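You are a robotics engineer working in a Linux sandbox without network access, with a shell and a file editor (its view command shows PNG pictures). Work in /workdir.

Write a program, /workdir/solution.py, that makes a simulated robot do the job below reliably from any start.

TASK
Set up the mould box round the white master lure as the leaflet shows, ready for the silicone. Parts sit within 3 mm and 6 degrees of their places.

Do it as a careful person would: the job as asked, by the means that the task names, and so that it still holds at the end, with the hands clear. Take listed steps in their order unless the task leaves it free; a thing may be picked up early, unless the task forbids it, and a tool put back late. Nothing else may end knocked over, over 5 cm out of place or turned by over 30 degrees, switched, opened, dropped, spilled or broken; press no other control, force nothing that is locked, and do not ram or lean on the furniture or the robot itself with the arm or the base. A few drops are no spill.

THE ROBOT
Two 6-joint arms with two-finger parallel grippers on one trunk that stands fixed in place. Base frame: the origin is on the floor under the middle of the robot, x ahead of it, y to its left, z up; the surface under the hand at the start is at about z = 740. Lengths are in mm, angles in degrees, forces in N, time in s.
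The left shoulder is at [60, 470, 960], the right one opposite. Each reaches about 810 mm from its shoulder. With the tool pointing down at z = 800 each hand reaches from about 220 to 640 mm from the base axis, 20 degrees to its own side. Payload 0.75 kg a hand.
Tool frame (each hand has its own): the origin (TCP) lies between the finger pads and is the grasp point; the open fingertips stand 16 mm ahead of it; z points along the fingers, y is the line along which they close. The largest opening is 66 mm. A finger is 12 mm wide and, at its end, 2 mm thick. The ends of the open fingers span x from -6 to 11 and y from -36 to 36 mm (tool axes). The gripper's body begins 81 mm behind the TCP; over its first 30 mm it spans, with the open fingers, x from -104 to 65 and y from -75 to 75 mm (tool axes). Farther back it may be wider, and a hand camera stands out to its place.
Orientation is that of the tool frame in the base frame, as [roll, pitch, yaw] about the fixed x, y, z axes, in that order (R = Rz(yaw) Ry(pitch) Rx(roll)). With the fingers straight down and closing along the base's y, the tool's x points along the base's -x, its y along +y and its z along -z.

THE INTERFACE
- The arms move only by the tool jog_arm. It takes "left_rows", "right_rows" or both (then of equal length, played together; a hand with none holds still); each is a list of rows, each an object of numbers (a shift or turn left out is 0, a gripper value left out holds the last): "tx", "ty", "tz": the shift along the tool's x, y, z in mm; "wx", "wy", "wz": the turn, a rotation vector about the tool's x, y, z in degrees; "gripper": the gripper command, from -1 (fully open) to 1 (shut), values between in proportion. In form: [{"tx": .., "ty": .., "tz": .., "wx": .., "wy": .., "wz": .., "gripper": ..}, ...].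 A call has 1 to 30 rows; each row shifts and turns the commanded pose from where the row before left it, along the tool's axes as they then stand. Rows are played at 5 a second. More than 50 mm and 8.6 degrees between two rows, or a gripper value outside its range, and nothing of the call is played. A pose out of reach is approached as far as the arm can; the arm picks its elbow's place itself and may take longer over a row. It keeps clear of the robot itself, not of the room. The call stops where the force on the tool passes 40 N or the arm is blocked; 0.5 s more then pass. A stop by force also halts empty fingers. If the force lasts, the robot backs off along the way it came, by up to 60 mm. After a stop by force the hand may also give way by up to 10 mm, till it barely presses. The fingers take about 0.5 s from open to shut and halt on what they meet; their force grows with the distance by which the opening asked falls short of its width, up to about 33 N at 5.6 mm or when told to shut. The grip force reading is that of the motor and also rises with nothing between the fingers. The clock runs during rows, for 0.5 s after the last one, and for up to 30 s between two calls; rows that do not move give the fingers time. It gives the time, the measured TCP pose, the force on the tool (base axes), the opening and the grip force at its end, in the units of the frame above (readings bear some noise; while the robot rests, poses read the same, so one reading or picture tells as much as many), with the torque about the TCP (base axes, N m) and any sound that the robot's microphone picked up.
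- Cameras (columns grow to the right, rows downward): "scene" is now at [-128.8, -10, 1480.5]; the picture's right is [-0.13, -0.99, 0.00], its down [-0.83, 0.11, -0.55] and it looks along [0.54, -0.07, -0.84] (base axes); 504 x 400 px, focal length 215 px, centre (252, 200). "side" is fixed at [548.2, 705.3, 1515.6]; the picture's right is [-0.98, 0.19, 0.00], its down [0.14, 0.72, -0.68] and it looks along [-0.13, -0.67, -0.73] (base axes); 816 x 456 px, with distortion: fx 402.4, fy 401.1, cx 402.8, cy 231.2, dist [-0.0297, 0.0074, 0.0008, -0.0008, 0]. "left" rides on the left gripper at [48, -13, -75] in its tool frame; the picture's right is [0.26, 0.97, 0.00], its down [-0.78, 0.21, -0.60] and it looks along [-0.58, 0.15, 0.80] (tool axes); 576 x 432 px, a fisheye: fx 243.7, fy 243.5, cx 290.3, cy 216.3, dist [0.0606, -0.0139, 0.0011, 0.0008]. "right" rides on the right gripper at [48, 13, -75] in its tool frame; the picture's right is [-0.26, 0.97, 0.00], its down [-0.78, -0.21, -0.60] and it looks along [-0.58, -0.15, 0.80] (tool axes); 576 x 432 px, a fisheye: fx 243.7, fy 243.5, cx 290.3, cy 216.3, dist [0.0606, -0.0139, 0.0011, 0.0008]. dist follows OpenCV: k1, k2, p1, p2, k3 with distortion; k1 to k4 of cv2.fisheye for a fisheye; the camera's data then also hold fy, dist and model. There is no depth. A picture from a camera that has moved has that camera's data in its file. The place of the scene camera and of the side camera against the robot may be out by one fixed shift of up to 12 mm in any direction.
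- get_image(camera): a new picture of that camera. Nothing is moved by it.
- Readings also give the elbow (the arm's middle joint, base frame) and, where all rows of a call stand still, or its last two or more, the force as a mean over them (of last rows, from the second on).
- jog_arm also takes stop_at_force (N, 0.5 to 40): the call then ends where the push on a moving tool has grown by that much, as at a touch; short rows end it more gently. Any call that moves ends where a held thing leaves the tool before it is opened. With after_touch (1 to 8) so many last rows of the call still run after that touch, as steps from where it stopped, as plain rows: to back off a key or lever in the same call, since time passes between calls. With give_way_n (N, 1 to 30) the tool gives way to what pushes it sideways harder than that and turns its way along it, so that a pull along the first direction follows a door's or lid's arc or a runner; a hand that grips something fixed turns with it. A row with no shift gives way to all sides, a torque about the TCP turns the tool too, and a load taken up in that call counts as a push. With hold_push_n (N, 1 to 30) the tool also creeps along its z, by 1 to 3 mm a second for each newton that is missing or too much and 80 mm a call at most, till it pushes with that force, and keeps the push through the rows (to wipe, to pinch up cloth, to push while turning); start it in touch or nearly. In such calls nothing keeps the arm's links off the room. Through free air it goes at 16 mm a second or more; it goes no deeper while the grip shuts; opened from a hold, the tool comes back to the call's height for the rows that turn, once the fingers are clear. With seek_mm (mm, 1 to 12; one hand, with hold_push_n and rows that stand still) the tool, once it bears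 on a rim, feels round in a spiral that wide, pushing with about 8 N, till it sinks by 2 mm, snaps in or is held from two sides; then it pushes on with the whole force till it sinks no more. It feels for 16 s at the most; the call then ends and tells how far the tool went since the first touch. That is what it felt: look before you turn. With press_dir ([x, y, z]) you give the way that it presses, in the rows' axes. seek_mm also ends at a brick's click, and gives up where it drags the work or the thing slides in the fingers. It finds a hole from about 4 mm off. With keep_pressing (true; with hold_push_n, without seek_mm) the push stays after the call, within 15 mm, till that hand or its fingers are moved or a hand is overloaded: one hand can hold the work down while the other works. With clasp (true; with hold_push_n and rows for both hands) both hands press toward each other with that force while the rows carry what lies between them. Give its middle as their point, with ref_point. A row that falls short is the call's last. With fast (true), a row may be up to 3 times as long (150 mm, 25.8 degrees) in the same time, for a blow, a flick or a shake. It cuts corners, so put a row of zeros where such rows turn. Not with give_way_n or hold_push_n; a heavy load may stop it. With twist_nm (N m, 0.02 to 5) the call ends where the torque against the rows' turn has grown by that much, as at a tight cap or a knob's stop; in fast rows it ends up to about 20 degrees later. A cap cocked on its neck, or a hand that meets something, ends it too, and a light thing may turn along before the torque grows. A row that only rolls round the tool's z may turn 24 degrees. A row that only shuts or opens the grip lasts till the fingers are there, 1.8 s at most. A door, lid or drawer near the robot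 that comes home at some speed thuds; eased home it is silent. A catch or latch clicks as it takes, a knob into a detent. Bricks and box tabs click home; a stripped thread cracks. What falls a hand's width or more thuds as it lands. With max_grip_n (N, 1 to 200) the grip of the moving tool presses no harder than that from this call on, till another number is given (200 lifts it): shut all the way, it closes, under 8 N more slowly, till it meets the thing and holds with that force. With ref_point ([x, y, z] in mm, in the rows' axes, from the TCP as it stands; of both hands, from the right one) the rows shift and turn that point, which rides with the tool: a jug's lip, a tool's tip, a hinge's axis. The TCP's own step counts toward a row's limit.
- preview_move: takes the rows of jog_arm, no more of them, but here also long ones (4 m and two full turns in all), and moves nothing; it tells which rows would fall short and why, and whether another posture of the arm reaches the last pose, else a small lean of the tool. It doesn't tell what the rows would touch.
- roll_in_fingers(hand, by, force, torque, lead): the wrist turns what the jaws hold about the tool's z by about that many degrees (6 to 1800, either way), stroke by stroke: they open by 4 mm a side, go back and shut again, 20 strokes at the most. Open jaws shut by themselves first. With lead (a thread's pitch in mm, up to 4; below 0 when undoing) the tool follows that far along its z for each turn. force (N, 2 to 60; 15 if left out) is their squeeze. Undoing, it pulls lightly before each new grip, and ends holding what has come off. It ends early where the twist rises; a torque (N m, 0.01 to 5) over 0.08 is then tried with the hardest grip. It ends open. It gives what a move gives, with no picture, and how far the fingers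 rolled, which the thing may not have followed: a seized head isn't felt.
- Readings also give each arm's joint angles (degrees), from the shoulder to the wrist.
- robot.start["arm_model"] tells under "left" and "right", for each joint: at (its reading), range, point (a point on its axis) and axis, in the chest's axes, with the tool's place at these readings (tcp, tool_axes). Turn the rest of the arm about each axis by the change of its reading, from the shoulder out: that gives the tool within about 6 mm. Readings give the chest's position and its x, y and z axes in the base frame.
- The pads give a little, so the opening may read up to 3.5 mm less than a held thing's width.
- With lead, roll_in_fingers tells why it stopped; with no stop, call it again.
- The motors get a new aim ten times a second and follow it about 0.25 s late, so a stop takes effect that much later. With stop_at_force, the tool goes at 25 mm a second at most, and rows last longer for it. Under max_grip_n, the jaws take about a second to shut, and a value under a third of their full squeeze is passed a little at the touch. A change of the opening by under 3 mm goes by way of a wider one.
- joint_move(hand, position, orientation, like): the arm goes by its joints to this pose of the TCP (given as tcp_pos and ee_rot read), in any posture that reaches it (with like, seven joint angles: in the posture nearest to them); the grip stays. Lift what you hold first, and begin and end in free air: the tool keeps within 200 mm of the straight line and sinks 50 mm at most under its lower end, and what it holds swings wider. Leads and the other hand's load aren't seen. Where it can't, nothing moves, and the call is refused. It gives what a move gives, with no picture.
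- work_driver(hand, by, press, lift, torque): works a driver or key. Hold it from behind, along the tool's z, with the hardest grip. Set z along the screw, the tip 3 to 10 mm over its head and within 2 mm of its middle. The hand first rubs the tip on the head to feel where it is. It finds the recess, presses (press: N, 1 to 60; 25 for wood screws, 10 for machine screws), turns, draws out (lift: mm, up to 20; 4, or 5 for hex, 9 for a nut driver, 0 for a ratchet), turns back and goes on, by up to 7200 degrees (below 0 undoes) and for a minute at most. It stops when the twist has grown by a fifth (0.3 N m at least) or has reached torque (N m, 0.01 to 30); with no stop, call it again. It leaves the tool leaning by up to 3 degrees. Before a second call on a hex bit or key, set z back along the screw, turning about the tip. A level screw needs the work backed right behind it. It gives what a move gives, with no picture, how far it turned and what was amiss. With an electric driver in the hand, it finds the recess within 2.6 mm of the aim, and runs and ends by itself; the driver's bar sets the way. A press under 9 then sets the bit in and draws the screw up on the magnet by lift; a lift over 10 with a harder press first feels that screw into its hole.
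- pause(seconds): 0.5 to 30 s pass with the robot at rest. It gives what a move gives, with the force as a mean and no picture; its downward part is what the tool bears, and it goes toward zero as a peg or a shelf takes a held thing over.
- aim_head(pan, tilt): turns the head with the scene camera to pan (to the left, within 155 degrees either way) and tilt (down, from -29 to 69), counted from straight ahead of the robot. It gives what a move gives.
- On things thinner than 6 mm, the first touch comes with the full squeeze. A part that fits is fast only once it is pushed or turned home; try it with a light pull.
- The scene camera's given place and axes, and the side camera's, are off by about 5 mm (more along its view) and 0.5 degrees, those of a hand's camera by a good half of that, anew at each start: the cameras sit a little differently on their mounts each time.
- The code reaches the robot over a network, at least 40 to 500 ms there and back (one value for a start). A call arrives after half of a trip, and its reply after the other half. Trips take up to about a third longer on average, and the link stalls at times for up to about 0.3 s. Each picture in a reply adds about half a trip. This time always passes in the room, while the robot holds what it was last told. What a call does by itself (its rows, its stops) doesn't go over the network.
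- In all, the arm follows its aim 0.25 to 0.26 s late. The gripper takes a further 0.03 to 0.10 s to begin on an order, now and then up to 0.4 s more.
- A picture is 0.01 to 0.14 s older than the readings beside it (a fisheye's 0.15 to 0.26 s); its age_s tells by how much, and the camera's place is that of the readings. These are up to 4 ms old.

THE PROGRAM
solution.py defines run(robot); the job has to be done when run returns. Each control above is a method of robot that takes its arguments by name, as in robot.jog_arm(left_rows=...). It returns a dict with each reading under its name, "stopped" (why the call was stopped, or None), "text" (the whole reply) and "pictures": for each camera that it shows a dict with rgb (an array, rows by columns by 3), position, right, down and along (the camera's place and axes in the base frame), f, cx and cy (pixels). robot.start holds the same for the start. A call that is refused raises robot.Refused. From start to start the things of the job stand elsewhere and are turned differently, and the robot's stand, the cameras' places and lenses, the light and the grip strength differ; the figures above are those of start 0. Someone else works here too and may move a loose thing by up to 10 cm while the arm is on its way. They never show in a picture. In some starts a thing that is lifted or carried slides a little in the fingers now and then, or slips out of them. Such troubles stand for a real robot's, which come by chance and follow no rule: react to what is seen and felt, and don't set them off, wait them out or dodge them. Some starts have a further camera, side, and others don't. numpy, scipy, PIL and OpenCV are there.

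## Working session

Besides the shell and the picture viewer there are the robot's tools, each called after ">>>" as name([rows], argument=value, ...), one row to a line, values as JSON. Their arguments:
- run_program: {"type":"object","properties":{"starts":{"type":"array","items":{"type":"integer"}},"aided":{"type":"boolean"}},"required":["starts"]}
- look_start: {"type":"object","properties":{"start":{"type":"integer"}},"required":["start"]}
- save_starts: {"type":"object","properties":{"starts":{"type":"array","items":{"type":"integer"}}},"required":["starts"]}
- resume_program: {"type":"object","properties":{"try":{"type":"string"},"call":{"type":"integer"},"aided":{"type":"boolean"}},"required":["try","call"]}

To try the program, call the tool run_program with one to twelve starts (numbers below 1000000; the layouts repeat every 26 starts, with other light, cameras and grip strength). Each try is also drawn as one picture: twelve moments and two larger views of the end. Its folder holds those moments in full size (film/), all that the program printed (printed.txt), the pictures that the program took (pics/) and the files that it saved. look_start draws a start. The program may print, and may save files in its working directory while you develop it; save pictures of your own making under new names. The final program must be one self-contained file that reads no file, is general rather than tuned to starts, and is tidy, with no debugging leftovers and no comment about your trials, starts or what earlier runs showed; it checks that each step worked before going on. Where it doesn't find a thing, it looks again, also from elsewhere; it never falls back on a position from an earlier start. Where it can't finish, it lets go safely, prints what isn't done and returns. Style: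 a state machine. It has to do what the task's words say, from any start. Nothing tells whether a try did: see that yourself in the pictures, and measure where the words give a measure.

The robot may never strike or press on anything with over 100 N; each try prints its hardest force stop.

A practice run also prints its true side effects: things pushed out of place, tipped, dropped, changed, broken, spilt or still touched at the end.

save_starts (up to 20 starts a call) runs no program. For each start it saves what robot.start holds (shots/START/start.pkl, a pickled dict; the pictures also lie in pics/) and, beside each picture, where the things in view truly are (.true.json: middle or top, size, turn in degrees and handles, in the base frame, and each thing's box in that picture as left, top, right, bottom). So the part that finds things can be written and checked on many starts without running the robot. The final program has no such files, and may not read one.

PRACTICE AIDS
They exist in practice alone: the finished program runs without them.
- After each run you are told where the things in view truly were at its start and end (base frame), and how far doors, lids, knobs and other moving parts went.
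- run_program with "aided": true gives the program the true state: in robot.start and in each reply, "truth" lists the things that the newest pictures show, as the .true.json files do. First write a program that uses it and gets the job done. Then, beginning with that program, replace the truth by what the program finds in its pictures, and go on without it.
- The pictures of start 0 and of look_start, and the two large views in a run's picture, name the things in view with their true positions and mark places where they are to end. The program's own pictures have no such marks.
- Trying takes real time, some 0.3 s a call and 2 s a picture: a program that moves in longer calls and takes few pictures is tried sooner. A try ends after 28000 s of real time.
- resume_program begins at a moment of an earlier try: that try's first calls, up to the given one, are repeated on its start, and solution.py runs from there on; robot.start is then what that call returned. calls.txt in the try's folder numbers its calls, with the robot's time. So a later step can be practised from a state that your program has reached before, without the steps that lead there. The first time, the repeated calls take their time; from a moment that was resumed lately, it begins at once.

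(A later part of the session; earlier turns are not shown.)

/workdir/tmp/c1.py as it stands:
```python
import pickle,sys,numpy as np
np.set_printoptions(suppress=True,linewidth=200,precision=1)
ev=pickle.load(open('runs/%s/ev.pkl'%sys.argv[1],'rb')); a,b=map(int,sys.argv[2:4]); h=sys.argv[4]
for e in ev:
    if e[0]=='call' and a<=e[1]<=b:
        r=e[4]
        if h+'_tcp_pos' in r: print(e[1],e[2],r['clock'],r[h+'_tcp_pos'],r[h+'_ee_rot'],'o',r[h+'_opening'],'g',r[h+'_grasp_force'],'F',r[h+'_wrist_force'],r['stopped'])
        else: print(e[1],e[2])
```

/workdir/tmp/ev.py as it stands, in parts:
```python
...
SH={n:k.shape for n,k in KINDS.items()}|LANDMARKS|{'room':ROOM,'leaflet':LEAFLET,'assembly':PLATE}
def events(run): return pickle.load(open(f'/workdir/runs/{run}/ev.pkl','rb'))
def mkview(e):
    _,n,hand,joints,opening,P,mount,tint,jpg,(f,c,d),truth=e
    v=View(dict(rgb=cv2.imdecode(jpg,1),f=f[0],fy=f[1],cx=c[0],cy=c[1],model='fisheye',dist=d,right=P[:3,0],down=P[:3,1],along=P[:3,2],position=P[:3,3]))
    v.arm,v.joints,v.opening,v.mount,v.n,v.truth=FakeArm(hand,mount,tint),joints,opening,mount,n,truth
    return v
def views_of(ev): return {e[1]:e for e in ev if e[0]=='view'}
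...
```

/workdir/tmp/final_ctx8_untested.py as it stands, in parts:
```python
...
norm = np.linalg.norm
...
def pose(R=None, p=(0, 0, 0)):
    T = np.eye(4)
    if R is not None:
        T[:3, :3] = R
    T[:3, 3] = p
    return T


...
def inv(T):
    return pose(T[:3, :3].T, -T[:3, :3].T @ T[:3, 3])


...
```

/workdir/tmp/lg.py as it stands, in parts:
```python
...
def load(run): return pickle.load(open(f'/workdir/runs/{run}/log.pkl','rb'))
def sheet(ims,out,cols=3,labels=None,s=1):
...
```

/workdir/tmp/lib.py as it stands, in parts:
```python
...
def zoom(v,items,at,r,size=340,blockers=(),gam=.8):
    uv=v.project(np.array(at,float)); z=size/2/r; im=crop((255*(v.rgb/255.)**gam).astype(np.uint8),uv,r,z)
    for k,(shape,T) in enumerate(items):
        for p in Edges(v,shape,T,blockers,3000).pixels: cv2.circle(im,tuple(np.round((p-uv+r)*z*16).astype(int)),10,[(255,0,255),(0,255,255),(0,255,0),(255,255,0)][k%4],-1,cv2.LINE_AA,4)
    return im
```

View /workdir/tmp/a.png

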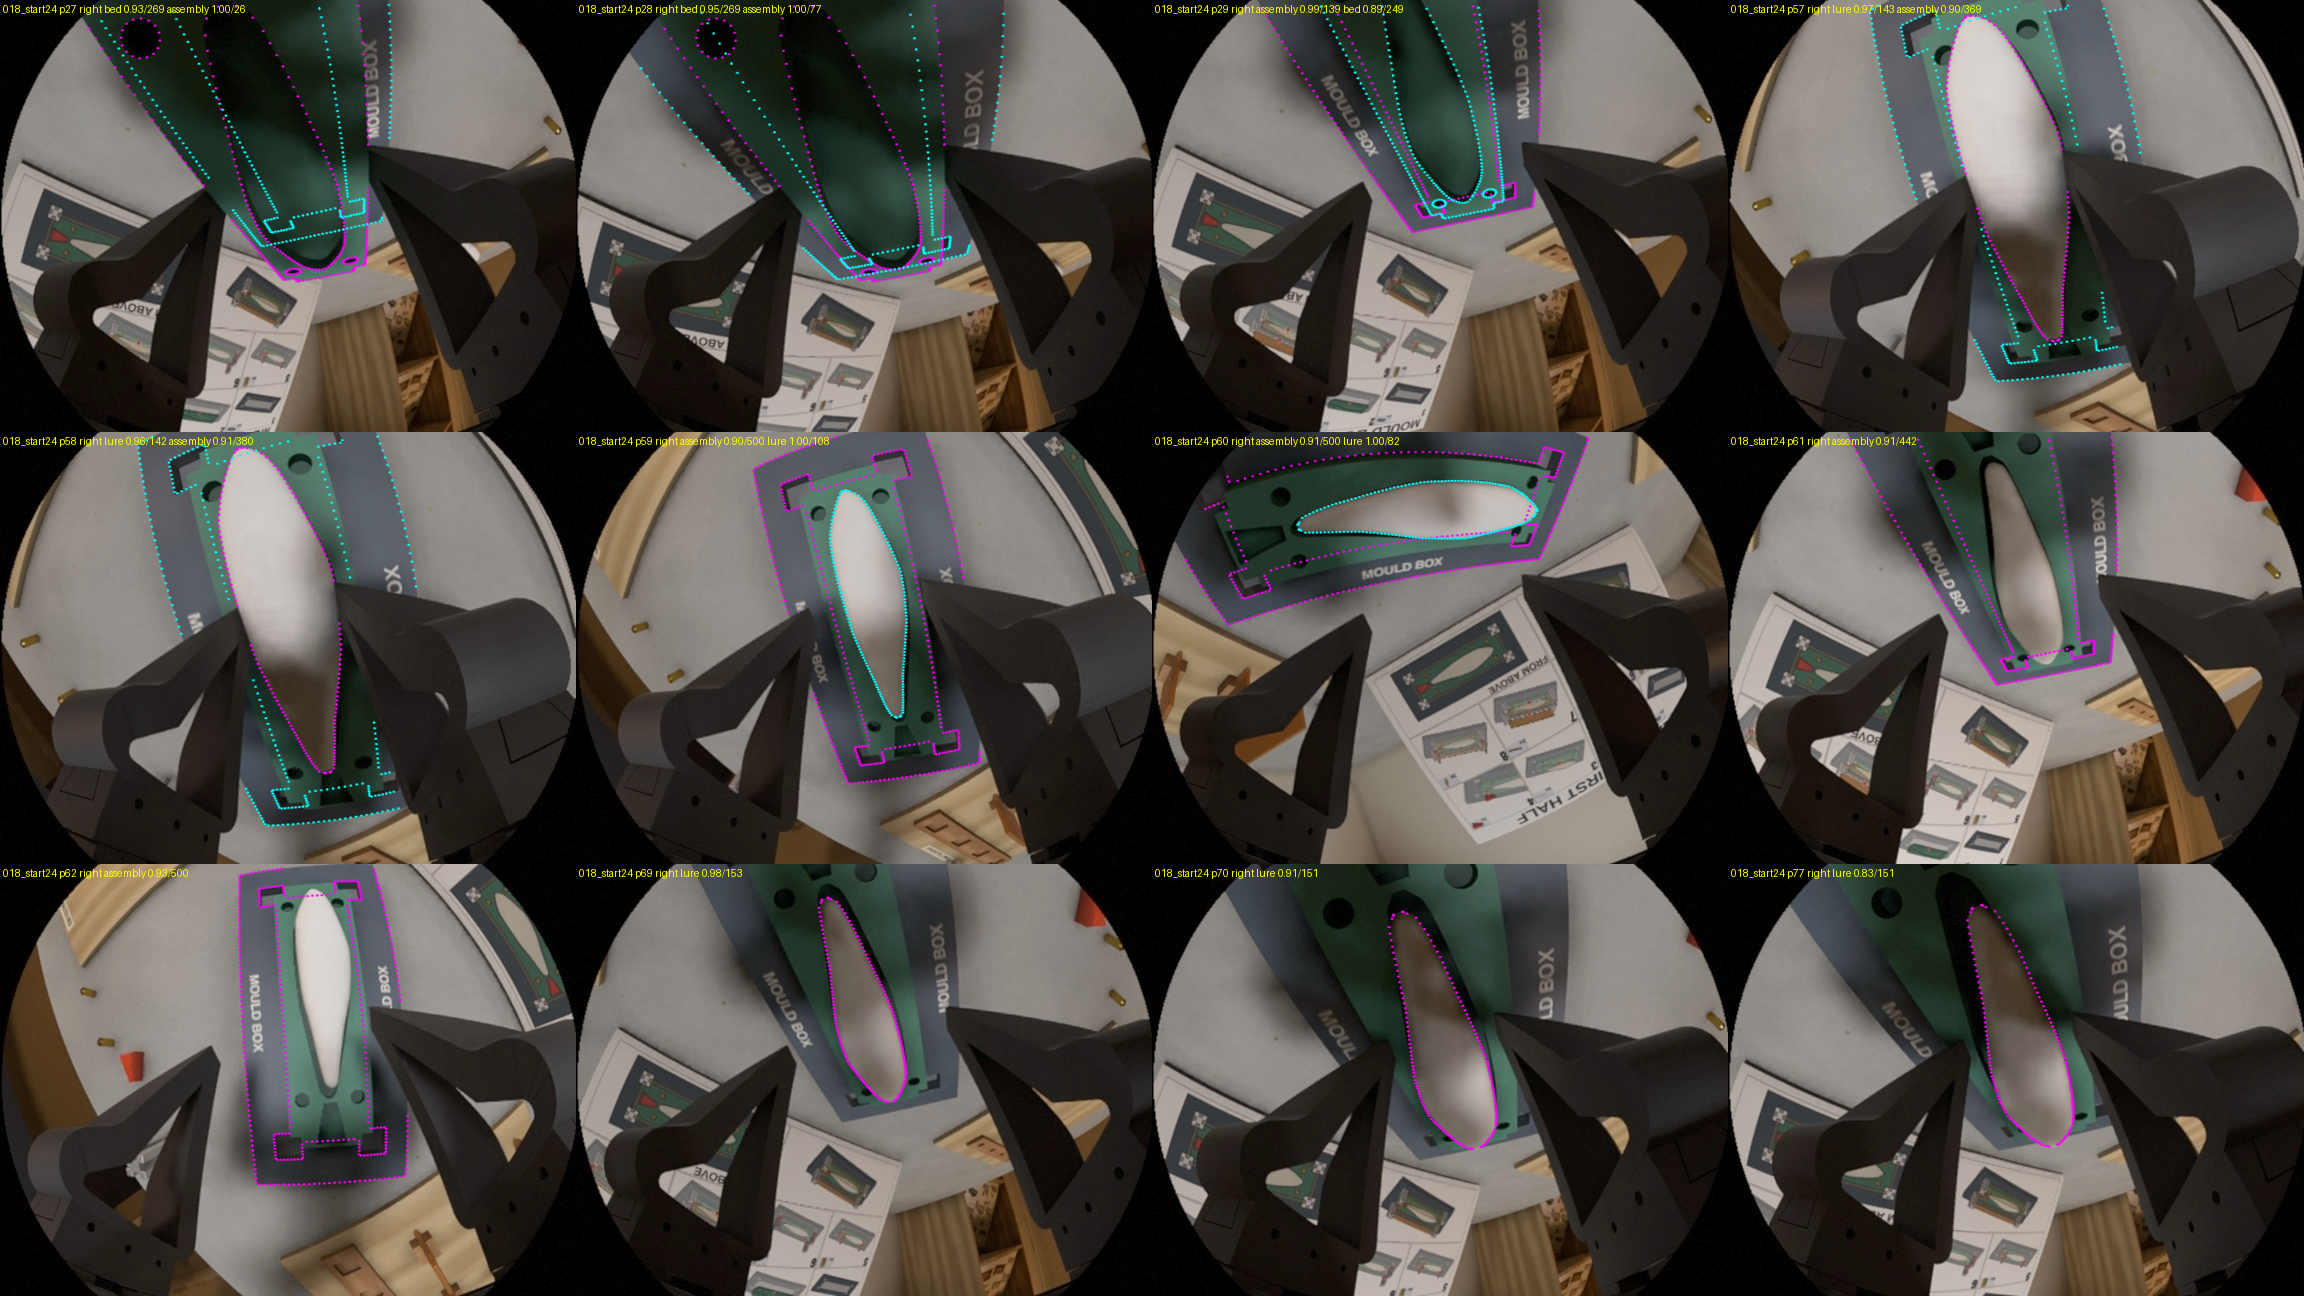

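```bash
cd /workdir && python3 tmp/c1.py 018_start24 198 210 right; cat > tmp/tr.py <<'E'
"""tr.py RUN name from to : truth of a part in the true plate frame per picture"""
import pickle,sys,numpy as np
np.set_printoptions(suppress=True,precision=1)
ev=pickle.load(open('/workdir/runs/%s/ev.pkl'%sys.argv[1],'rb')); last=None
for e in ev:
    if e[0]=='view' and int(sys.argv[3])<=e[1]<=int(sys.argv[4]):
        b=[t for t in e[-1] if t['name']=='mould plate']; s=''
        for t in e[-1]:
            if sys.argv[2] in t['name'] and b:
                a=np.radians(b[0]['yaw']); d=np.array(t['centre'])-b[0]['centre']
                s+=' %s rel %s yaw %d t%d;'%(t['centre'],np.array([d[0]*np.cos(a)+d[1]*np.sin(a),-d[0]*np.sin(a)+d[1]*np.cos(a),d[2]]),t['yaw']-b[0]['yaw'],t['tilt'])
        if s and s!=last: print('p%d'%e[1],s); last=s
E
python3 tmp/tr.py 018_start24 lure 55 148; grep -h "ALIGN" runs/01[5-8]*/log.txt | head -20; grep -h "judge lure" runs/01[78]*/log.txt | cut -c1-140
```

```text
198 jog_arm 425.7 [552.0, -72.4, 855.7] [161.5, 26.1, 162.4] o 65.9 g 0.2 F [4.8, 2.8, 4.0] None
199 get_image
200 jog_arm 430.6 [545.1, -71.5, 834.8] [-178.1, 15.2, -121.2] o 65.9 g 0.0 F [4.3, 2.8, 3.3] None
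201 get_image
202 jog_arm 432.7 [544.3, -71.9, 833.2] [-178.2, 15.0, -121.2] o 37.8 g 0.1 F [0.8, 0.4, 2.1] None
203 jog_arm 434.3 [544.4, -68.6, 812.4] [-178.4, 14.6, -121.2] o 37.8 g 0.1 F [-14.3, -11.5, 1.0] None
204 jog_arm 435.7 [544.5, -67.0, 797.8] [-178.9, 14.6, -121.4] o 37.8 g 0.0 F [-10.8, -7.9, 2.0] None
205 jog_arm 436.9 [547.6, -66.1, 796.4] [-178.2, 15.2, -121.1] o 37.8 g 0.0 F [3.2, 2.2, 3.9] None
206 jog_arm 439.4 [547.5, -66.3, 795.9] [-178.2, 15.2, -121.1] o 23.0 g 6.5 F [2.3, 1.5, 8.3] None
207 jog_arm 440.7 [549.0, -66.6, 799.3] [-178.0, 15.8, -120.9] o 10.8 g 0.1 F [-1.9, -1.2, -0.2] stopped in row 3 (right hand): the held thing left the tool; the commanded pose is now the measured one
208 jog_arm 442.3 [549.0, -66.2, 799.6] [-178.1, 15.9, -121.0] o 18.7 g 0.0 F [6.9, 5.9, 0.7] None
209 jog_arm 444.7 [553.9, -62.9, 871.6] [-177.2, 17.9, -121.1] o 18.7 g 0.1 F [-2.2, -2.5, -4.9] None
210 joint_move 445.8 [553.3, -63.5, 866.6] [-177.3, 17.4, -121.1] o 18.7 g 0.1 F [0.7, 1.8, 2.3] None
p55  [436.0, 19.0, 791.0] rel [  3.1 140.3  40. ] yaw -148 t3;
p56  [559.0, -54.0, 816.0] rel [ 8.8 -2.6 65. ] yaw -180 t3;
p57  [558.0, -52.0, 791.0] rel [10.  -0.7 40. ] yaw -179 t2;
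p58  [560.0, -50.0, 784.0] rel [12.7 -1.3 33. ] yaw -179 t3;
p59  [560.0, -50.0, 777.0] rel [12.7 -1.3 26. ] yaw -180 t2;
p62  [564.0, -49.0, 777.0] rel [15.8 -4.1 26. ] yaw -179 t3;
p71  [565.0, -42.0, 778.0] rel [22.2 -1.1 27. ] yaw -182 t6;
p78  [601.0, 12.0, 785.0] rel [87.1 -1.9 34. ] yaw -176 t2;
p84  [602.0, 10.0, 785.0] rel [85.9 -3.8 34. ] yaw -179 t2;
p85  [687.0, -33.0, 760.0] rel [ 96.2 -98.5   9. ] yaw -117 t17;
 283.9 c135 CHECK lure ALIGN p42 0.99/80 TRUE [-0.1  2.5 -0.1] t0
 309.1 c146 ALIGN CHECK p43
 276.3 c132 CHECK lure ALIGN p41 1.00/99 TRUE [-0.4  2.7 -0.1] t0
 293.9 c142 ALIGN CHECK p42
 298.8 c146 CHECK lure ALIGN p44 1.00/79 TRUE [ 1.6  0.7 -0.1] t2
 315.7 c156 ALIGN CHECK p45
 288.2 c114 CHECK lure ALIGN p39 0.97/83 TRUE [ 1.9  1.7 -0.1] t0
 312.0 c125 ALIGN CHECK p40
 317.5 c129 CHECK lure ALIGN p42 1.00/87 TRUE [ 0.9  1.7 -0.1] t0
 334.7 c139 ALIGN CHECK p43
 340.4 c143 CHECK lure ALIGN p45 1.00/81 TRUE [ 0.9  1.7 -0.1] t1
 357.5 c153 ALIGN CHECK p46
 425.7 c199 CHECK lure ALIGN p60 1.00/82 TRUE [ 1.1  3.1 -0.1] t2
 440.7 c207 ALIGN SETBACK the hand was stopped p61
 311.9 c145   judge lure True 1.00/117 [-0.2  0.8  0.3 -0.4 -1.3 -0.9] [1.2 0.8] 0.90/500 TRUE [ 0.6  1.1 -0.1] t2
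 319.2 c148   judge lure True 1.00/82 [-0.2  0.9  0.0  0.1 -1.1 -1.0] [1.4 0.3] 0.89/500 TRUE [ 0.6  1.1 -0.1] t2
 225.1 c100   judge lure True 1.00/120 [ 0.8  0.0  0.5  0.3 -1.1 -1.2] [1.9 1.0] 0.88/462 TRUE [ 0.7 -0.3 -0.1] t2
 231.1 c103   judge lure True 1.00/94 [ 0.8 -0.2  0.2  0.6 -1.4 -1.0] [1.8 0.9] 0.96/500 TRUE [ 0.7 -0.3 -0.1] t2
 271.1 c131   judge lure True 1.00/157 [-0.2  1.9  0.8 -0.2 -2.3 -0.7] [2.3 1.9] 0.86/500 TRUE [-0.1  2.5 -0.1] t0
 283.9 c135   judge lure True 0.99/80 [ 1.5  2.4  0.2  1.9 -0.3 -0.7] [3.2 1.8] 0.91/500 TRUE [-0.1  2.5 -0.1] t0
 309.1 c147   judge lure True 1.00/128 [ 1.5 -0.3  0.7 -0.8 -1.0  1.3] [2.8 1.1] 0.84/500 TRUE [ 1.9  0.5 -0.1] t2
 320.5 c150   judge lure True 0.96/78 [ 1.2  0.7  0.3 -1.1 -1.0  0.3] [1.6 0.9] 0.83/500 TRUE [ 1.9  0.5 -0.1] t2
 232.2 c126   judge lure True 1.00/113 [-0.5  0.2  0.2 -0.8 -1.0 -0.1] [0.6 0.8] 0.94/500 TRUE [-0.3  0.4 -0.1] t2
 236.6 c129   judge lure True 1.00/75 [-0.1  0.5 -0.1  0.1  0.4  0.1] [0.6 0.0] 0.88/500 TRUE [-0.3  0.4 -0.1] t2
 270.6 c129   judge lure True 1.00/129 [-0.6  2.4  0.7 -0.2 -1.5 -0.4] [2.6 1.0] 0.92/500 TRUE [-0.4  2.7 -0.1] t0
 276.3 c132   judge lure True 1.00/99 [-0.4  2.5  0.0  0.1 -0.4 -0.4] [2.7 0.2] 0.94/500 TRUE [-0.4  2.7 -0.1] t0
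 293.9 c143   judge lure True 1.00/123 [ 1.6  1.0  0.7 -0.8 -1.5  1.2] [2.9 1.4] 0.88/500 TRUE [ 1.6  0.7 -0.1] t2
 298.8 c146   judge lure True 1.00/79 [ 1.8  1.3  0.2 -0.5 -0.1  1.0] [2.9 0.6] 0.89/500 TRUE [ 1.6  0.7 -0.1] t2
 315.7 c157   judge lure True 1.00/121 [ 1.5  0.6  0.6 -0.8 -1.9  1.0] [2.6 1.4] 0.89/500 TRUE [ 1.6  0.7 -0.1] t2
 322.1 c160   judge lure True 0.99/110 [ 1.7  0.7  0.2 -0.4 -0.3  0.9] [2.7 0.5] 0.89/500 TRUE [ 1.6  0.7 -0.1] t2
 160.9 c87   judge lure True 1.00/103 [ 1.0 -0.1 -0.0  0.8 -0.3  0.3] [1.2 0.1] 0.87/500 TRUE [ 1.6 -0.2 -0.1] t2
 173.7 c91   judge lure True 1.00/90 [ 0.9  0.2  0.1  1.1 -0.7  0.2] [1.2 0.5] 0.91/500 TRUE [ 1.6 -0.2 -0.1] t2
 316.7 c141   judge lure True 1.00/117 [-1.0  0.8  0.4 -0.6 -1.7 -1.1] [1.9 1.1] 0.91/500 TRUE [-1.4  1.2 -0.1] t2
 321.8 c144   judge lure True 1.00/74 [-0.9  0.9 -0.1  0.3 -0.2 -0.9] [1.9 0.2] 0.87/500 TRUE [-1.4  1.2 -0.1] t2
 277.2 c111   judge lure True 1.00/130 [ 1.6  2.3  0.7  0.2 -1.9  0.1] [3.0 1.1] 0.87/500 TRUE [ 1.9  1.7 -0.1] t0
 288.2 c114   judge lure False 0.97/83 [ 1.7  2.6  0.4  0.7 -1.2 -0.7] [3.6 1.1] 0.92/500 TRUE [ 1.9  1.7 -0.1] t0
 312.0 c126   judge lure True 1.00/158 [ 1.0  1.5  0.7  1.4 -1.7 -0.2] [2.2 2.0] 0.88/500 TRUE [ 0.9  1.7 -0.1] t0
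 317.5 c129   judge lure True 1.00/87 [ 1.1  2.3  0.1  0.2 -1.3 -0.6] [3.0 0.5] 0.87/500 TRUE [ 0.9  1.7 -0.1] t0
 334.7 c140   judge lure True 1.00/137 [ 1.0  0.9  0.6  0.5 -1.5 -0.0] [1.6 1.0] 0.89/500 TRUE [ 0.9  1.7 -0.1] t1
 340.4 c143   judge lure True 1.00/81 [ 0.7  1.8  0.4  0.4 -0.9 -0.3] [2.1 0.8] 0.88/500 TRUE [ 0.9  1.7 -0.1] t1
 357.5 c154   judge lure True 1.00/130 [ 1.3 -0.0  0.6 -0.0 -1.3  0.2] [1.6 0.9] 0.88/500 TRUE [ 0.9  0.7 -0.1] t2
 363.0 c157   judge lure True 1.00/87 [ 1.4  0.4  0.2 -0.1 -1.3  0.3] [1.8 0.5] 0.92/500 TRUE [ 0.9  0.7 -0.1] t2
 233.8 c106   judge lure True 1.00/99 [-0.2  1.3  0.1  0.2  0.1  0.3] [1.5 0.3] 0.93/500 TRUE [ 0.4  2.4 -0.1] t2
 244.0 c109   judge lure True 1.00/74 [ 0.1  1.5 -0.0 -0.0 -0.2 -0.0] [1.5 0.0] 0.89/500 TRUE [ 0.4  2.4 -0.1] t2
 335.8 c160   judge lure True 1.00/116 [-1.0 -0.4  0.3  0.0 -1.9 -0.6] [1.4 0.9] 0.92/500 TRUE [-0.6 -0.5 -0.1] t2
 341.3 c163   judge lure True 0.97/76 [-0.3  0.3 -0.1  0.2  0.4 -0.2] [0.6 0.1] 0.88/500 TRUE [-0.6 -0.5 -0.1] t2
 418.2 c196   judge lure True 1.00/108 [ 0.7  2.6  0.4  1.1  0.7 -0.2] [2.8 1.1] 0.90/500 TRUE [ 1.1  3.1 -0.1] t2
 425.7 c199   judge lure True 1.00/82 [ 1.1  2.6 -0.0  0.7  0.7  0.0] [2.9 0.4] 0.91/500 TRUE [ 1.1  3.1 -0.1] t2
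 323.5 c150   judge lure True 0.99/117 [-1.1  0.4  0.5 -1.1 -1.9 -0.8] [1.7 1.3] 0.94/500 TRUE [-1.3  0.5 -0.1] t2
 328.1 c153   judge lure True 1.00/76 [-0.4  0.7 -0.1  0.6  0.4 -0.4] [1.2 0.2] 0.86/500 TRUE [-1.3  0.5 -0.1] t2
 208.8 c104   judge lure True 1.00/97 [ 0.8  0.4  0.0  0.3  0.8 -1.0] [1.6 0.3] 0.93/500 TRUE [ 1.4  1.2 -0.1] t2
 214.5 c107   judge lure True 1.00/94 [ 1.0  0.2  0.1  0.1 -0.3 -0.9] [1.8 0.3] 0.94/474 TRUE [ 1.4  1.2 -0.1] t2
 273.0 c124   judge lure True 1.00/114 [-1.0  0.8  0.3 -1.2 -1.9 -1.1] [2.0 1.4] 0.88/500 TRUE [-0.4  0.7 -0.1] t2
 279.2 c127   judge lure True 1.00/77 [-0.8  0.7 -0.1  0.4 -0.1 -0.7] [1.6 0.3] 0.93/500 TRUE [-0.4  0.7 -0.1] t2
```

```bash
cd /workdir && grep -v "tuck\|hover\|sink\|  obs\|look p\|RECOVER\|INSPECT" runs/018_start22/log.txt | sed -n 8,62p | cut -c1-170; python3 tmp/tr.py 018_start22 wedge 0 200;  grep "wedge" runs/018_start18/log.txt runs/018_start44/log.txt | cut -c1-200 | grep -v judge
```

```text
 102.9 c46    short wall [ 546 -357  777] t0; short wall [ 552 -467  777] t0; long wall [ 614 -409  777] t0; long wall [ 679 -405  777] t0; bed [407 274 756] t12; lure [6
 102.9 c46 CHOOSE bed [407.1 273.7 755.9] -> [0.0 0.0] l tilt-37 o66[ 0  0 -1] SPOT [ 409.3 -127.5  748.0]  cpu 53
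 141.2 c49 APPROACH GRASP p20 0.96/371 [407.1 273.0 755.8] [407.0, 273.0, 756.0]
 150.3 c57 GRASP p22 hold [ 0.8  0.1 -0.2 -0.1  0.2  0.4] 0.95/305 0.96/305 o57.7 F 32.8
 155.8 c58 CARRY SET_DOWN l tilt-35 o66[ 1  0 -2] [ 409.3 -127.5  748.0] 
 162.8 c64 SET_DOWN CHECK p23
 162.8 c65 CHECK bed CHOOSE p24 0.97/371 TRUE [0.9 0.7 0.7] t0
 162.8 c65 CHOOSE bed [ 411.9 -127.0  747.5] -> [0.0 0.0] r tilt10 o66[ 0  0 -1]   cpu 56
 173.9 c68 APPROACH GRASP p25 0.91/292 [ 412.2 -126.9  748.0] [411.0, -127.0, 748.0]
 183.1 c76 GRASP p27 hold [-0.9  0.0 -0.6  0.5 -0.1 -0.2] 0.89/282 0.89/282 o57.7 F 32.8
 200.2 c89   judge bed True 0.94/291 [ 0.4  0.5 -0.2  0.0 -1.0 -0.0] [0.8 0.5] 0.99/150 TRUE [1.0 0.0 0.0] t0
 200.2 c89 CHECK bed CHOOSE p30 0.94/291 TRUE [ 0.8 -0.2  0.0] t0
 200.2 c89 CHOOSE lure [678.3 336.6 749.3] -> [-9.5  2.0] l tilt15 o34[24 -2 -4] SPOT [412.0 -77.1 748.1]  cpu 60
 210.5 c92 APPROACH GRASP p31 0.96/155 [676.1 336.4 749.5] [677.0, 335.0, 749.0]
 219.2 c99 GRASP SETBACK the lure was not gripped p32
 265.7 c117 SEARCH CHOOSE p37
 265.7 c117 CHOOSE lure [687.6 333.7 750.0] -> [-9.5  2.0] l tilt-30 o46[-50  -2  -4] SPOT [380.5 -83.9 748.1]  cpu 66
 272.2 c119 APPROACH GRASP p38 1.00/156 [687.4 333.7 750.5] [688.0, 332.0, 749.0]
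 282.9 c128 GRASP p40 hold [-1.4  0.2 -0.9 -0.3 -0.1  1.0] 0.88/129 0.88/129 o29.9 F 32.8
 293.6 c130 CARRY SET_DOWN l tilt-30 o40[-52  -2  -4] [380.5 -83.9 748.1] 
 301.1 c136 SET_DOWN CHECK p41
 301.1 c137 CHECK lure CHOOSE p42 0.98/156 TRUE [ 0.6 -0.4  1.3] t2
 301.1 c137 CHOOSE lure [382.2 -84.9 748.0] -> [-9.5  2.0] r tilt-0 o53[-25   0  -4]   cpu 68
 313.4 c141 APPROACH GRASP p43 1.00/157 [382.5 -85.2 748.1] [381.0, -86.0, 749.0]
 322.3 c149 GRASP p45 hold [ 0.1 -0.1 -0.2 -0.1  0.5  0.2] 0.77/135 0.77/135 o34.3 F 33.0
 335.8 c160   judge lure True 1.00/116 [-1.0 -0.4  0.3  0.0 -1.9 -0.6] [1.4 0.9] 0.92/500 TRUE [-0.6 -0.5 -0.1] t2
 341.3 c163   judge lure True 0.97/76 [-0.3  0.3 -0.1  0.2  0.4 -0.2] [0.6 0.1] 0.88/500 TRUE [-0.6 -0.5 -0.1] t2
 341.3 c163 CHECK lure CHOOSE p50 0.97/76 TRUE [-0.6 -0.5 -0.1] t2
 341.3 c163 CHOOSE wedge [572.7 341.6 750.0] -> [83.9  0.0] l tilt-45 SKEW[-21.3   0.1  21.1] o44[0 0 0] SPOT [398.8 -96.9 749.5]  cpu 73
 356.3 c167 APPROACH GRASP p51 0.57/31 [574.4 342.4 750.1] [575.0, 339.0, 754.0]
 369.3 c176 GRASP SETBACK the wedge was not gripped p52
 408.6 c192 SEARCH CHOOSE p57
 408.6 c192 CHOOSE wedge [576.9 334.9 758.9] -> [83.9  0.0] l tilt58 o33[2 0 0]   cpu 81
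 418.3 c194 APPROACH CHOOSE p58 0.20/84 [576.5 335.9 748.9] [578.0, 332.0, 755.0]
 418.3 c194 CHOOSE SETBACK no way was found to move the wedge p58
 466.6 c210 SEARCH CHOOSE p63
 466.6 c210 CHOOSE SETBACK no way was found to move the wedge p63
 509.9 c225 SEARCH CHOOSE p68
 509.9 c225 CHOOSE SETBACK no way was found to move the wedge p68
 556.2 c240 SEARCH CHOOSE p73
 556.2 c240 CHOOSE wedge [576.8 333.7 751.7] -> [83.9  0.0] l tilt-46 o33[2 0 0]   cpu 105
 563.4 c242 APPROACH CHOOSE p74 0.62/66 [575.0 341.2 750.3] [578.0, 332.0, 755.0]
 563.4 c242 CHOOSE SETBACK no way was found to move the wedge p74
 608.7 c256 SEARCH CHOOSE p79
 608.7 c256 CHOOSE SETBACK no way was found to move the wedge p79
 664.5 c273 SEARCH CHOOSE p84
 664.5 c273 CHOOSE SETBACK no way was found to move the wedge p84
 709.9 c289 SEARCH CHOOSE p89
 709.9 c289 CHOOSE SETBACK no way was found to move the wedge p89
 752.8 c304 SEARCH CHOOSE p94
 752.8 c304 CHOOSE SETBACK no way was found to move the wedge p94
 793.8 c318 SEARCH CHOOSE p99
 793.8 c318 CHOOSE SETBACK no way was found to move the wedge p99
 830.0 c332 SEARCH CHOOSE p104
 830.0 c332 CHOOSE SETBACK no way was found to move the wedge p104
p1  [575.0, 339.0, 754.0] rel [-451.4  100.8    3. ] yaw 148 t24;
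p22  [575.0, 339.0, 754.0] rel [-451.4  100.8    3. ] yaw 149 t24;
p33  [575.0, 339.0, 754.0] rel [-451.4  100.8    3. ] yaw 149 t23;
p49  [575.0, 339.0, 754.0] rel [-450.9   96.7    3. ] yaw 149 t23;
p53  [578.0, 332.0, 755.0] rel [-443.6   98.7    4. ] yaw 182 t35;
p120  [578.0, 333.0, 805.0] rel [-444.6   98.8   54. ] yaw 181 t42;
p121  [379.0, -39.0, 795.0] rel [-103.9 -150.    44. ] yaw -22 t6;
p122  [380.0, -38.0, 750.0] rel [-104.7 -148.9   -1. ] yaw -21 t0;
p125  [382.0, -36.0, 795.0] rel [-106.4 -146.6   44. ] yaw -21 t0;
p126  [531.0, -38.0, 829.0] rel [-83.7   0.7  78. ] yaw 180 t1;
p127  [531.0, -39.0, 798.0] rel [-82.7   0.5  47. ] yaw 181 t0;
p128  [530.0, -38.0, 781.0] rel [-83.9  -0.3  30. ] yaw 181 t1;
p129  [530.0, -38.0, 780.0] rel [-83.9  -0.3  29. ] yaw 181 t0;
p160  [530.0, -39.0, 780.0] rel [-82.9  -0.5  29. ] yaw 181 t0;
p167  [530.0, -39.0, 780.0] rel [-82.9  -0.5  29. ] yaw 180 t0;
p182  [529.0, -39.0, 780.0] rel [-83.   -1.5  29. ] yaw 181 t0;
p195  [529.0, -39.0, 780.0] rel [-83.   -1.5  29. ] yaw 180 t0;
runs/018_start18/log.txt:  91.3 c40    short wall [ 439 -310  777] t0; short wall [ 440 -420  777] t0; long wall [ 504 -365  777] t0; long wall [ 569 -364  777] t0; bed [357 301 757] t0; lure [339  28
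runs/018_start18/log.txt: 244.0 c109 CHOOSE SETBACK no way was found to move the wedge p37
runs/018_start18/log.txt: 273.1 c121 CHOOSE wedge [691.5 257.2 749.6] -> [83.9  0.0] l tilt25 o44[0 0 0] SPOT [415.6 -80.8 749.5]  cpu 76
runs/018_start18/log.txt: 310.8 c140 CHECK wedge CHOOSE p47 0.81/89 TRUE [0.0 1.5 0.8] t0
runs/018_start18/log.txt: 310.8 c140 CHOOSE wedge [415.0 -80.1 749.5] -> [83.9  0.0] r tilt0 o33[2 0 0]   cpu 79
runs/018_start18/log.txt: 355.3 c167 CHECK wedge CHOOSE p55 0.66/112 TRUE [1.1 1.2 0.5] t0
runs/018_start44/log.txt:  85.1 c40    short wall [ 440 -309  777] t0; short wall [ 441 -419  777] t0; long wall [ 506 -364  777] t0; long wall [ 571 -364  777] t0; bed [358 301 756] t0; lure [341  29
runs/018_start44/log.txt: 214.5 c107 CHOOSE SETBACK no way was found to move the wedge p36
runs/018_start44/log.txt: 326.9 c147 CHOOSE wedge [691.3 257.0 749.6] -> [83.9  0.0] l tilt25 o44[0 0 0] SPOT [429.7 -67.5 749.5]  cpu 80
runs/018_start44/log.txt: 366.0 c167 CHECK wedge CHOOSE p54 0.73/91 TRUE [0.1 1.0 0.3] t0
runs/018_start44/log.txt: 366.0 c167 CHOOSE wedge [429.4 -69.9 749.9] -> [83.9  0.0] r tilt1 o33[2 0 0]   cpu 83
runs/018_start44/log.txt: 405.5 c193 CHECK wedge CHOOSE p62 0.63/91 TRUE [0.1 1.0 0.5] t0
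```

```bash
cd /workdir && cat > tmp/at.py <<'E'
"""at.py RUN name r pics... : crops about the true place of a part, with the last fit"""
from ev import *
run,name,r=sys.argv[1],sys.argv[2],float(sys.argv[3]); ev=events(run); V=views_of(ev); ims,labs=[],[]
for n in map(int,sys.argv[4:]):
    v=mkview(V[n]); ts=[t for t in v.truth if name in t['name']]
    if not ts: continue
    t=min(ts,key=lambda t:norm(v.eye-t['centre'])); ms=[e for e in ev if e[0]=='match' and e[1]==n and e[2] and e[2].split()[-1] in name]
    e=max(ms,key=lambda e:e[5]*e[6]/(e[6]+15)) if ms else None
    ims.append(zoom(v,[(SH[e[2]],v.pose@inv(e[7])@e[4])] if e else [],t['centre'],r,300)); labs.append('p%d t%d d%.0f %s'%(n,t['tilt'],norm(v.eye-t['centre']),'%.2f/%d'%e[5:7] if e else ''))
sheet(ims,'/workdir/tmp/a.png',5,labs)
E
python3 tmp/at.py 018_start22 wedge 40 3 4 13 51 52 55 56 57 58 61 62 63 74 117 118
```

```text
(no output)
```

View /workdir/tmp/a.png

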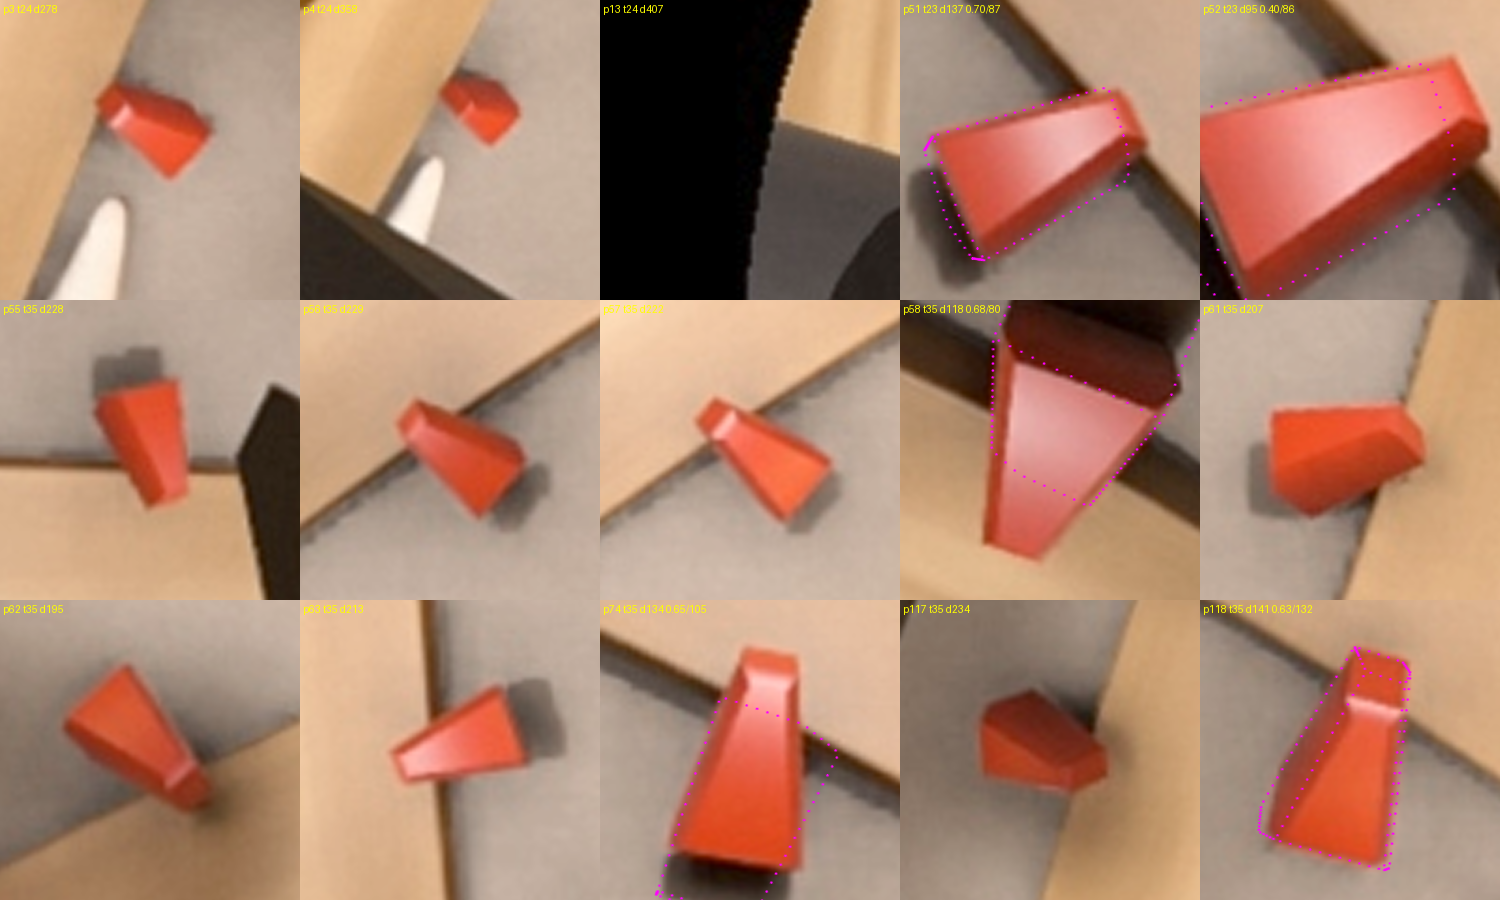

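```bash
cd /workdir && for r in 18 44; do sed -n 8p runs/018_start$r/log.txt | cut -c130-; done; grep -n -B9 -A4 "SETBACK the place\|has slid" runs/018_start18/log.txt runs/018_start3/log.txt | cut -d/ -f2,3 | cut -c10-200 | grep -v RECOVER
```

```text
  777] t0; bed [357 301 757] t0; lure [339  28 749] t1; wedge [691 253 750] t90; peg [419 301 760] t0; peg [464 381 759] t0; peg [275 297 744] t90; peg [616 330 750] t0; post [ 324 -502  771] t0; post [ 528 -227  771] t0; post [ 415 -511  771] t0; post [ 655 -384  750] t90;
  777] t0; bed [358 301 756] t0; lure [341  29 748] t1; wedge [692 253 750] t90; peg [420 302 759] t0; peg [275 297 744] t90; peg [617 332 751] t0; peg [464 382 760] t0; post [ 529 -227  771] t0; post [ 324 -502  771] t0; post [ 416 -511  771] t0; post [ 655 -384  750] t90;
18/log.txt-152- 725.1 c375     sink  [-0.6 -0.2 -0.1  0.1 -0.0  0.1] F [-6.5, -4.5, 2.6]
18/log.txt-153- 725.1 c376   obs p110 [-0.7 -0.1 -1.3 -0.1  0.2  0.1] 0.90
18/log.txt-154- 729.3 c379   judge post True 0.75
18/log.txt-155- 729.3 c379 CHECK post CHOOSE p111 0.75
18/log.txt-156- 729.3 c379 CHOOSE post [ 414.5 -511.1  771.0] -> [-103.0   32.0] r tilt-0 o36[ 0  0 13]   cpu 110
18/log.txt-157- 735.5 c382 APPROACH GRASP p112 0.74
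18/log.txt-158- 746.8 c391 GRASP p114 hold [ 0.0  0.2  0.0  0.3 -0.2  0.2] 0.73
18/log.txt-159- 752.2 c393   obs p115 [-1.9  1.5 32.9  2.6 -0.3 -0.0] 0.74
18/log.txt-160- 755.3 c395   obs p116 [ 0.6 -0.8 32.2 -0.9 -0.1  0.0] 0.76
18/log.txt:161: 755.3 c395 SEAT SETBACK the post has slid in the fingers p116
18/log.txt-163- 761.5 c399   obs p117 [ 0.0  0.7 45.8  0.6  0.3  0.2] 0.77
18/log.txt-164- 763.9 c401   obs p118 [ 0.6  0.0 34.3 -0.5  0.0 -0.3] 0.75
18/log.txt-165- 770.8 c404     hover [-0.5 -0.3 28.7 -0.0 -0.0 -0.2]

18/log.txt-204- 892.4 c481     feed [-4.0  0.7 53.9 -0.1 -4.1 -0.0] F [15.5, 13.4, -0.8] o 3.9 32.9
18/log.txt-205- 893.8 c482     feed [-3.2 -0.2 47.4 -0.2 -0.1 -0.0] F [-12.5, -12.4, 1.0] o 3.9 33.2
18/log.txt-206- 895.2 c483     feed [-3.2 -0.2 47.2 -0.2 -0.1 -0.0] F [4.7, 4.2, 8.5] o 3.9 33.3
18/log.txt-207- 896.5 c484     feed [-4.0  0.3 47.3  0.0  0.1 -0.0] F [4.9, 5.3, 0.7] o 3.9 33.4
18/log.txt-208- 897.9 c485     feed [ 0.8 -0.9 47.9 -0.2 -0.3 -0.1] F [-14.1, -13.1, 2.6] o 3.9 33.1
18/log.txt-209- 899.3 c487     look p141 hold [ 0.4  0.3 -3.2 -0.5  9.1 -0.1] 0.61
18/log.txt-210- 901.6 c489     look p142 hold [ 2.2  0.3 -3.7 -0.9 15.2  0.3] 0.74
18/log.txt-211- 901.6 c489     sink  [ 2.1  0.7 40.8 -4.8  0.8 -0.3] F [10.3, 9.8, 5.5]
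18/log.txt-212- 901.6 c490   obs p143 [ 1.6  0.3 40.8 -5.0  0.7 -0.2] 0.77
18/log.txt:213: 901.6 c490 SEAT SETBACK the long wall has slid in the fingers p143
18/log.txt-215- 908.4 c494   obs p144 [-0.1  1.8 66.2 -0.4 -0.6  0.2] 0.76
18/log.txt-216- 910.8 c496   obs p145 [ 1.4 -0.2 61.4 -0.3  0.4 -0.3] 0.74
18/log.txt-217- 913.2 c497     feed [ 3.7 -1.6 64.4 -0.1 -4.0 -0.1] F [12.7, 10.0, -2.0] o 3.9 32.6

3/log.txt-113- 520.3 c281     hover [ 0.4 -0.2 10.9  0.1 -0.2  0.0]
3/log.txt-114- 522.2 c283     sink  [ 0.4 -0.2  0.5 -0.0 -0.1  0.0] F [2.7, 1.5, 8.2]
3/log.txt-115- 522.2 c284   obs p87 [-0.4 -0.2  0.4 -0.3  0.4 -0.0] 0.81
3/log.txt-116- 526.6 c287   judge peg True 0.64
3/log.txt-117- 526.6 c287 CHECK peg CHOOSE p88 0.64
3/log.txt-118- 526.6 c287 CHOOSE peg [324.9 376.0 757.9] -> [66.2 19.0] l tilt-5 o24[0 0 2]   cpu 102
3/log.txt-119- 533.3 c290 APPROACH GRASP p89 0.68
3/log.txt-120- 542.7 c299 GRASP p91 hold [ 0.7  0.2 -0.1  0.2 -0.0  0.1] 0.36
3/log.txt-121- 551.1 c302   obs p92 [ 1.7 -0.7 43.4 -4.6 -6.0 -0.0] 0.94
3/log.txt:122: 551.1 c302 SEAT SETBACK the place is out of reach p92
3/log.txt-124- 561.2 c305 CARRY SET_DOWN l tilt-2 o18[2 0 0] [279.6  70.9 750.5] 
3/log.txt-125- 561.2 c306     look p93 hold [ 1.5  0.2 -2.3 -0.3  6.6  0.0] 0.66
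3/log.txt-126- 569.0 c311 SET_DOWN CHECK p93
```

```bash
cd /workdir && grep -v "tuck\|hover\|sink\|  obs\|look p\|RECOVER\|feed\|judge.*True\|GRASP p\|APPROACH GRASP" runs/018_start44/log.txt | sed -n 24,140p | cut -c1-150
```

```text
 214.5 c107 CHECK lure CHOOSE p36 1.00/94 TRUE [ 1.4  1.2 -0.1] t2
 214.5 c107 CHOOSE SETBACK no way was found to move the wedge p36
 239.9 c115 INSPECT CHOOSE p38
 326.9 c147 SEARCH CHOOSE p49
 326.9 c147 CHOOSE wedge [691.3 257.0 749.6] -> [83.9  0.0] l tilt25 o44[0 0 0] SPOT [429.7 -67.5 749.5]  cpu 80
 358.9 c160 CARRY SET_DOWN l tilt26 o38[0 2 4] [429.7 -67.5 749.5] 
 366.0 c166 SET_DOWN CHECK p53
 366.0 c167 CHECK wedge CHOOSE p54 0.73/91 TRUE [0.1 1.0 0.3] t0
 366.0 c167 CHOOSE wedge [429.4 -69.9 749.9] -> [83.9  0.0] r tilt1 o33[2 0 0]   cpu 83
 405.5 c193 CHECK wedge CHOOSE p62 0.63/91 TRUE [0.1 1.0 0.5] t0
 405.5 c193 CHOOSE peg [275.1 297.4 744.2] -> [66.2 19.0] l tilt45 o24[2 0 2]   cpu 94
 460.8 c220 SEAT SETBACK the place is out of reach p69
 474.2 c224 CARRY SET_DOWN l tilt-42 o18[-1  0  1] [283.6 442.3 750.5] 
 482.2 c230 SET_DOWN CHECK p70
 482.2 c231 CHECK peg CHOOSE p71 0.56/49 TRUE [ 3.6  0.7 -0.2] t180
 501.5 c238 INSPECT CHOOSE p73
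 501.5 c238 CHOOSE peg [283.9 442.4 750.5] -> [66.2 19.0] l tilt-10 o24[0 0 2] SPOT [307.0  49.2 750.5]  cpu 107
 528.9 c251 CARRY SET_DOWN l tilt-10 o18[0 0 2] [307.0  49.2 750.5] 
 536.4 c257 SET_DOWN CHECK p77
 536.4 c258 CHECK peg CHOOSE p78 0.47/33 TRUE [ 1.9  1.1 -0.3] t180
 536.4 c258 CHOOSE peg [464.4 381.6 759.5] -> [ 66.2 -19.0] l tilt-35 o24[0 0 2]   cpu 110
 585.5 c293 CHECK peg CHOOSE p88 0.86/31 TRUE [-0.1  1.0  0.0] t0
 585.5 c293 CHOOSE peg [420.0 301.5 759.4] -> [-79.0  19.0] l tilt-25 o24[-2  0  2]   cpu 112
 623.4 c318 CHECK peg CHOOSE p95 0.82/29 TRUE [0.2 0.3 0.0] t0
 623.4 c318 CHOOSE peg [617.3 332.3 750.5] -> [-79.0 -19.0] l tilt15 o24[0 0 2]   cpu 114
 672.5 c355 CHECK peg CHOOSE p106 0.51/37 TRUE [-0.0 -0.4  0.0] t0
 672.5 c355 CHOOSE peg [305.7  49.0 750.5] -> [66.2 19.0] r tilt10 o24[0 0 2]   cpu 116
 706.7 c378 CHECK peg CHOOSE p113 0.63/37 TRUE [0.2 0.7 0.0] t180
 706.7 c378 CHOOSE post [ 655.3 -383.6  750.1] -> [103.0 -32.0] r tilt5 o36[ 0  0 13] SPOT [300.3 -74.5 749.9]  cpu 122
 715.7 c381 APPROACH CHOOSE p114 0.29/167 [ 655.3 -383.6  750.1] [641.0, -474.0, 750.0]
 733.0 c388 SEARCH CHOOSE p117
 733.0 c388 CHOOSE post [ 642.9 -474.4  749.6] -> [103.0 -32.0] r tilt-0 o36[ 0  0 13] SPOT [324.2 -74.9 749.9]  cpu 131
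 761.0 c400 CARRY SET_DOWN r tilt1 o30[ 1  0 14] [324.2 -74.9 749.9] 
 769.0 c406 SET_DOWN CHECK p121
 769.0 c407 CHECK post CHOOSE p122 0.25/192 TRUE [-1.1  0.2  0.0] t90
 769.0 c407 CHOOSE post [325.6 -74.1 750.2] -> [103.0 -32.0] l tilt55 o36[ 0  0 13]   cpu 138
 817.0 c436 CHECK post CHOOSE p130 0.79/151 TRUE [ 0.9  0.5 -0.2] t0
 817.0 c436 CHOOSE post [ 324.3 -502.3  770.9] -> [103.0  32.0] r tilt-45 o36[ 0  0 13]   cpu 140
 859.5 c463 CHECK post CHOOSE p137 0.73/165 TRUE [-0.2  0.2 -0.2] t0
 859.5 c463 CHOOSE post [ 529.4 -226.7  771.2] -> [-103.0  -32.0] r tilt5 o36[ 0  0 13]   cpu 142
 893.4 c488 CHECK post CHOOSE p144 0.73/161 TRUE [-0.8 -0.2 -0.2] t0
 893.4 c488 CHOOSE post [ 415.6 -510.7  770.7] -> [-103.0   32.0] r tilt-0 o36[ 0  0 13]   cpu 145
 926.7 c512 CHECK post CHOOSE p151 0.67/171 TRUE [-0.9  0.5 -0.2] t0
 926.7 c512 CHOOSE long wall [ 570.5 -364.0  777.0] -> [  0.0 -32.0] r tilt15 o21[-60   0  10]   cpu 149
 965.5 c547 CHECK long wall CHOOSE p162 1.00/95 TRUE [1.1 1.1 0.8] t0
 965.5 c547 CHOOSE long wall [ 504.2 -364.2  777.0] -> [ 0.0 32.0] r tilt0 o21[-60   0  10]   cpu 153
1005.0 c581 CHECK long wall CHOOSE p173 0.94/164 TRUE [-0.1  0.9  0.8] t0
1005.0 c581 CHOOSE short wall [ 440.0 -419.1  777.0] -> [103.0   0.0] r tilt-40 o21[16  0 10]  PASS cpu 158
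1029.9 c594 CARRY HAND_OVER r tilt-58 o19[17  0 10] [338.1  12.3 872.6] l tilt25 o19[ 0  0 10]
1052.0 c610 HAND_OVER CARRY p180
1079.4 c633 CHECK short wall CHOOSE p188 0.94/33 TRUE [ 0.8 -0.6  0.8] t0
1079.4 c633 CHOOSE short wall [ 438.7 -308.6  777.0] -> [-103.0    0.0] r tilt0 o21[ 0  0 10]   cpu 163
1125.9 c669 CHECK short wall CHOOSE p199 0.94/36 TRUE [-0.8  0.6  0.8] t0
1142.7 c676   judge bed False 0.74/142 [ 0.1 -0.2  1.6 -0.7 -0.8  0.3] [0.8 2.8] 0.79/500 TRUE [-0.3 -0.2  0.0] t0
1142.7 c676 INSPECT CHOOSE p201
1142.7 c677   judge bed False 0.88/66 [ 1.0 -1.8  1.2  0.5 -1.1 -0.8] [3.4 3.0] 0.83/500 TRUE [-0.3 -0.2  0.0] t0
1151.2 c679   judge bed False 0.76/97 [ 0.3  0.2  1.3 -0.3 -1.4  0.1] [0.7 2.2] 0.81/500 TRUE [-0.3 -0.2  0.0] t0
1151.2 c679 CHECK SETBACK the bed does not sit in its place p203
1167.9 c686 INSPECT CHOOSE p205
1167.9 c686 CHOOSE SETBACK no way was found to move the bed p205
1198.3 c694   judge peg False 0.00/0 [-0.0 -0.0 -0.0 -0.0 -0.0 -0.0] [ 0.0 -0.0] 0.81/500 TRUE [-0.0 -0.4  0.0] t0
1198.3 c694   judge peg False 0.00/0 [-0.0 -0.0 -0.0 -0.0 -0.0 -0.0] [ 0.0 -0.0] 0.81/500 TRUE [-0.1  1.0  0.0] t0
1198.3 c694   judge post False 0.33/160 [-2.8 -3.2  0.7  1.4 -0.4  0.9] [3.8 0.9] 0.81/500 TRUE [ 0.2 -0.2 -0.2] t0
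1198.3 c694 INSPECT CHOOSE p207
1207.0 c697 CHECK post CHOOSE p209 0.79/152 TRUE [ 0.2 -0.2 -0.2] t0
1217.1 c701 CHECK peg CHOOSE p211 0.69/57 TRUE [-0.1  1.0  0.0] t0
1229.5 c705 CHECK peg CHOOSE p213 0.61/55 TRUE [-0.0 -0.4  0.0] t0
1331.9 c740 SEARCH CHOOSE p228
1401.5 c757 TIME UP
```

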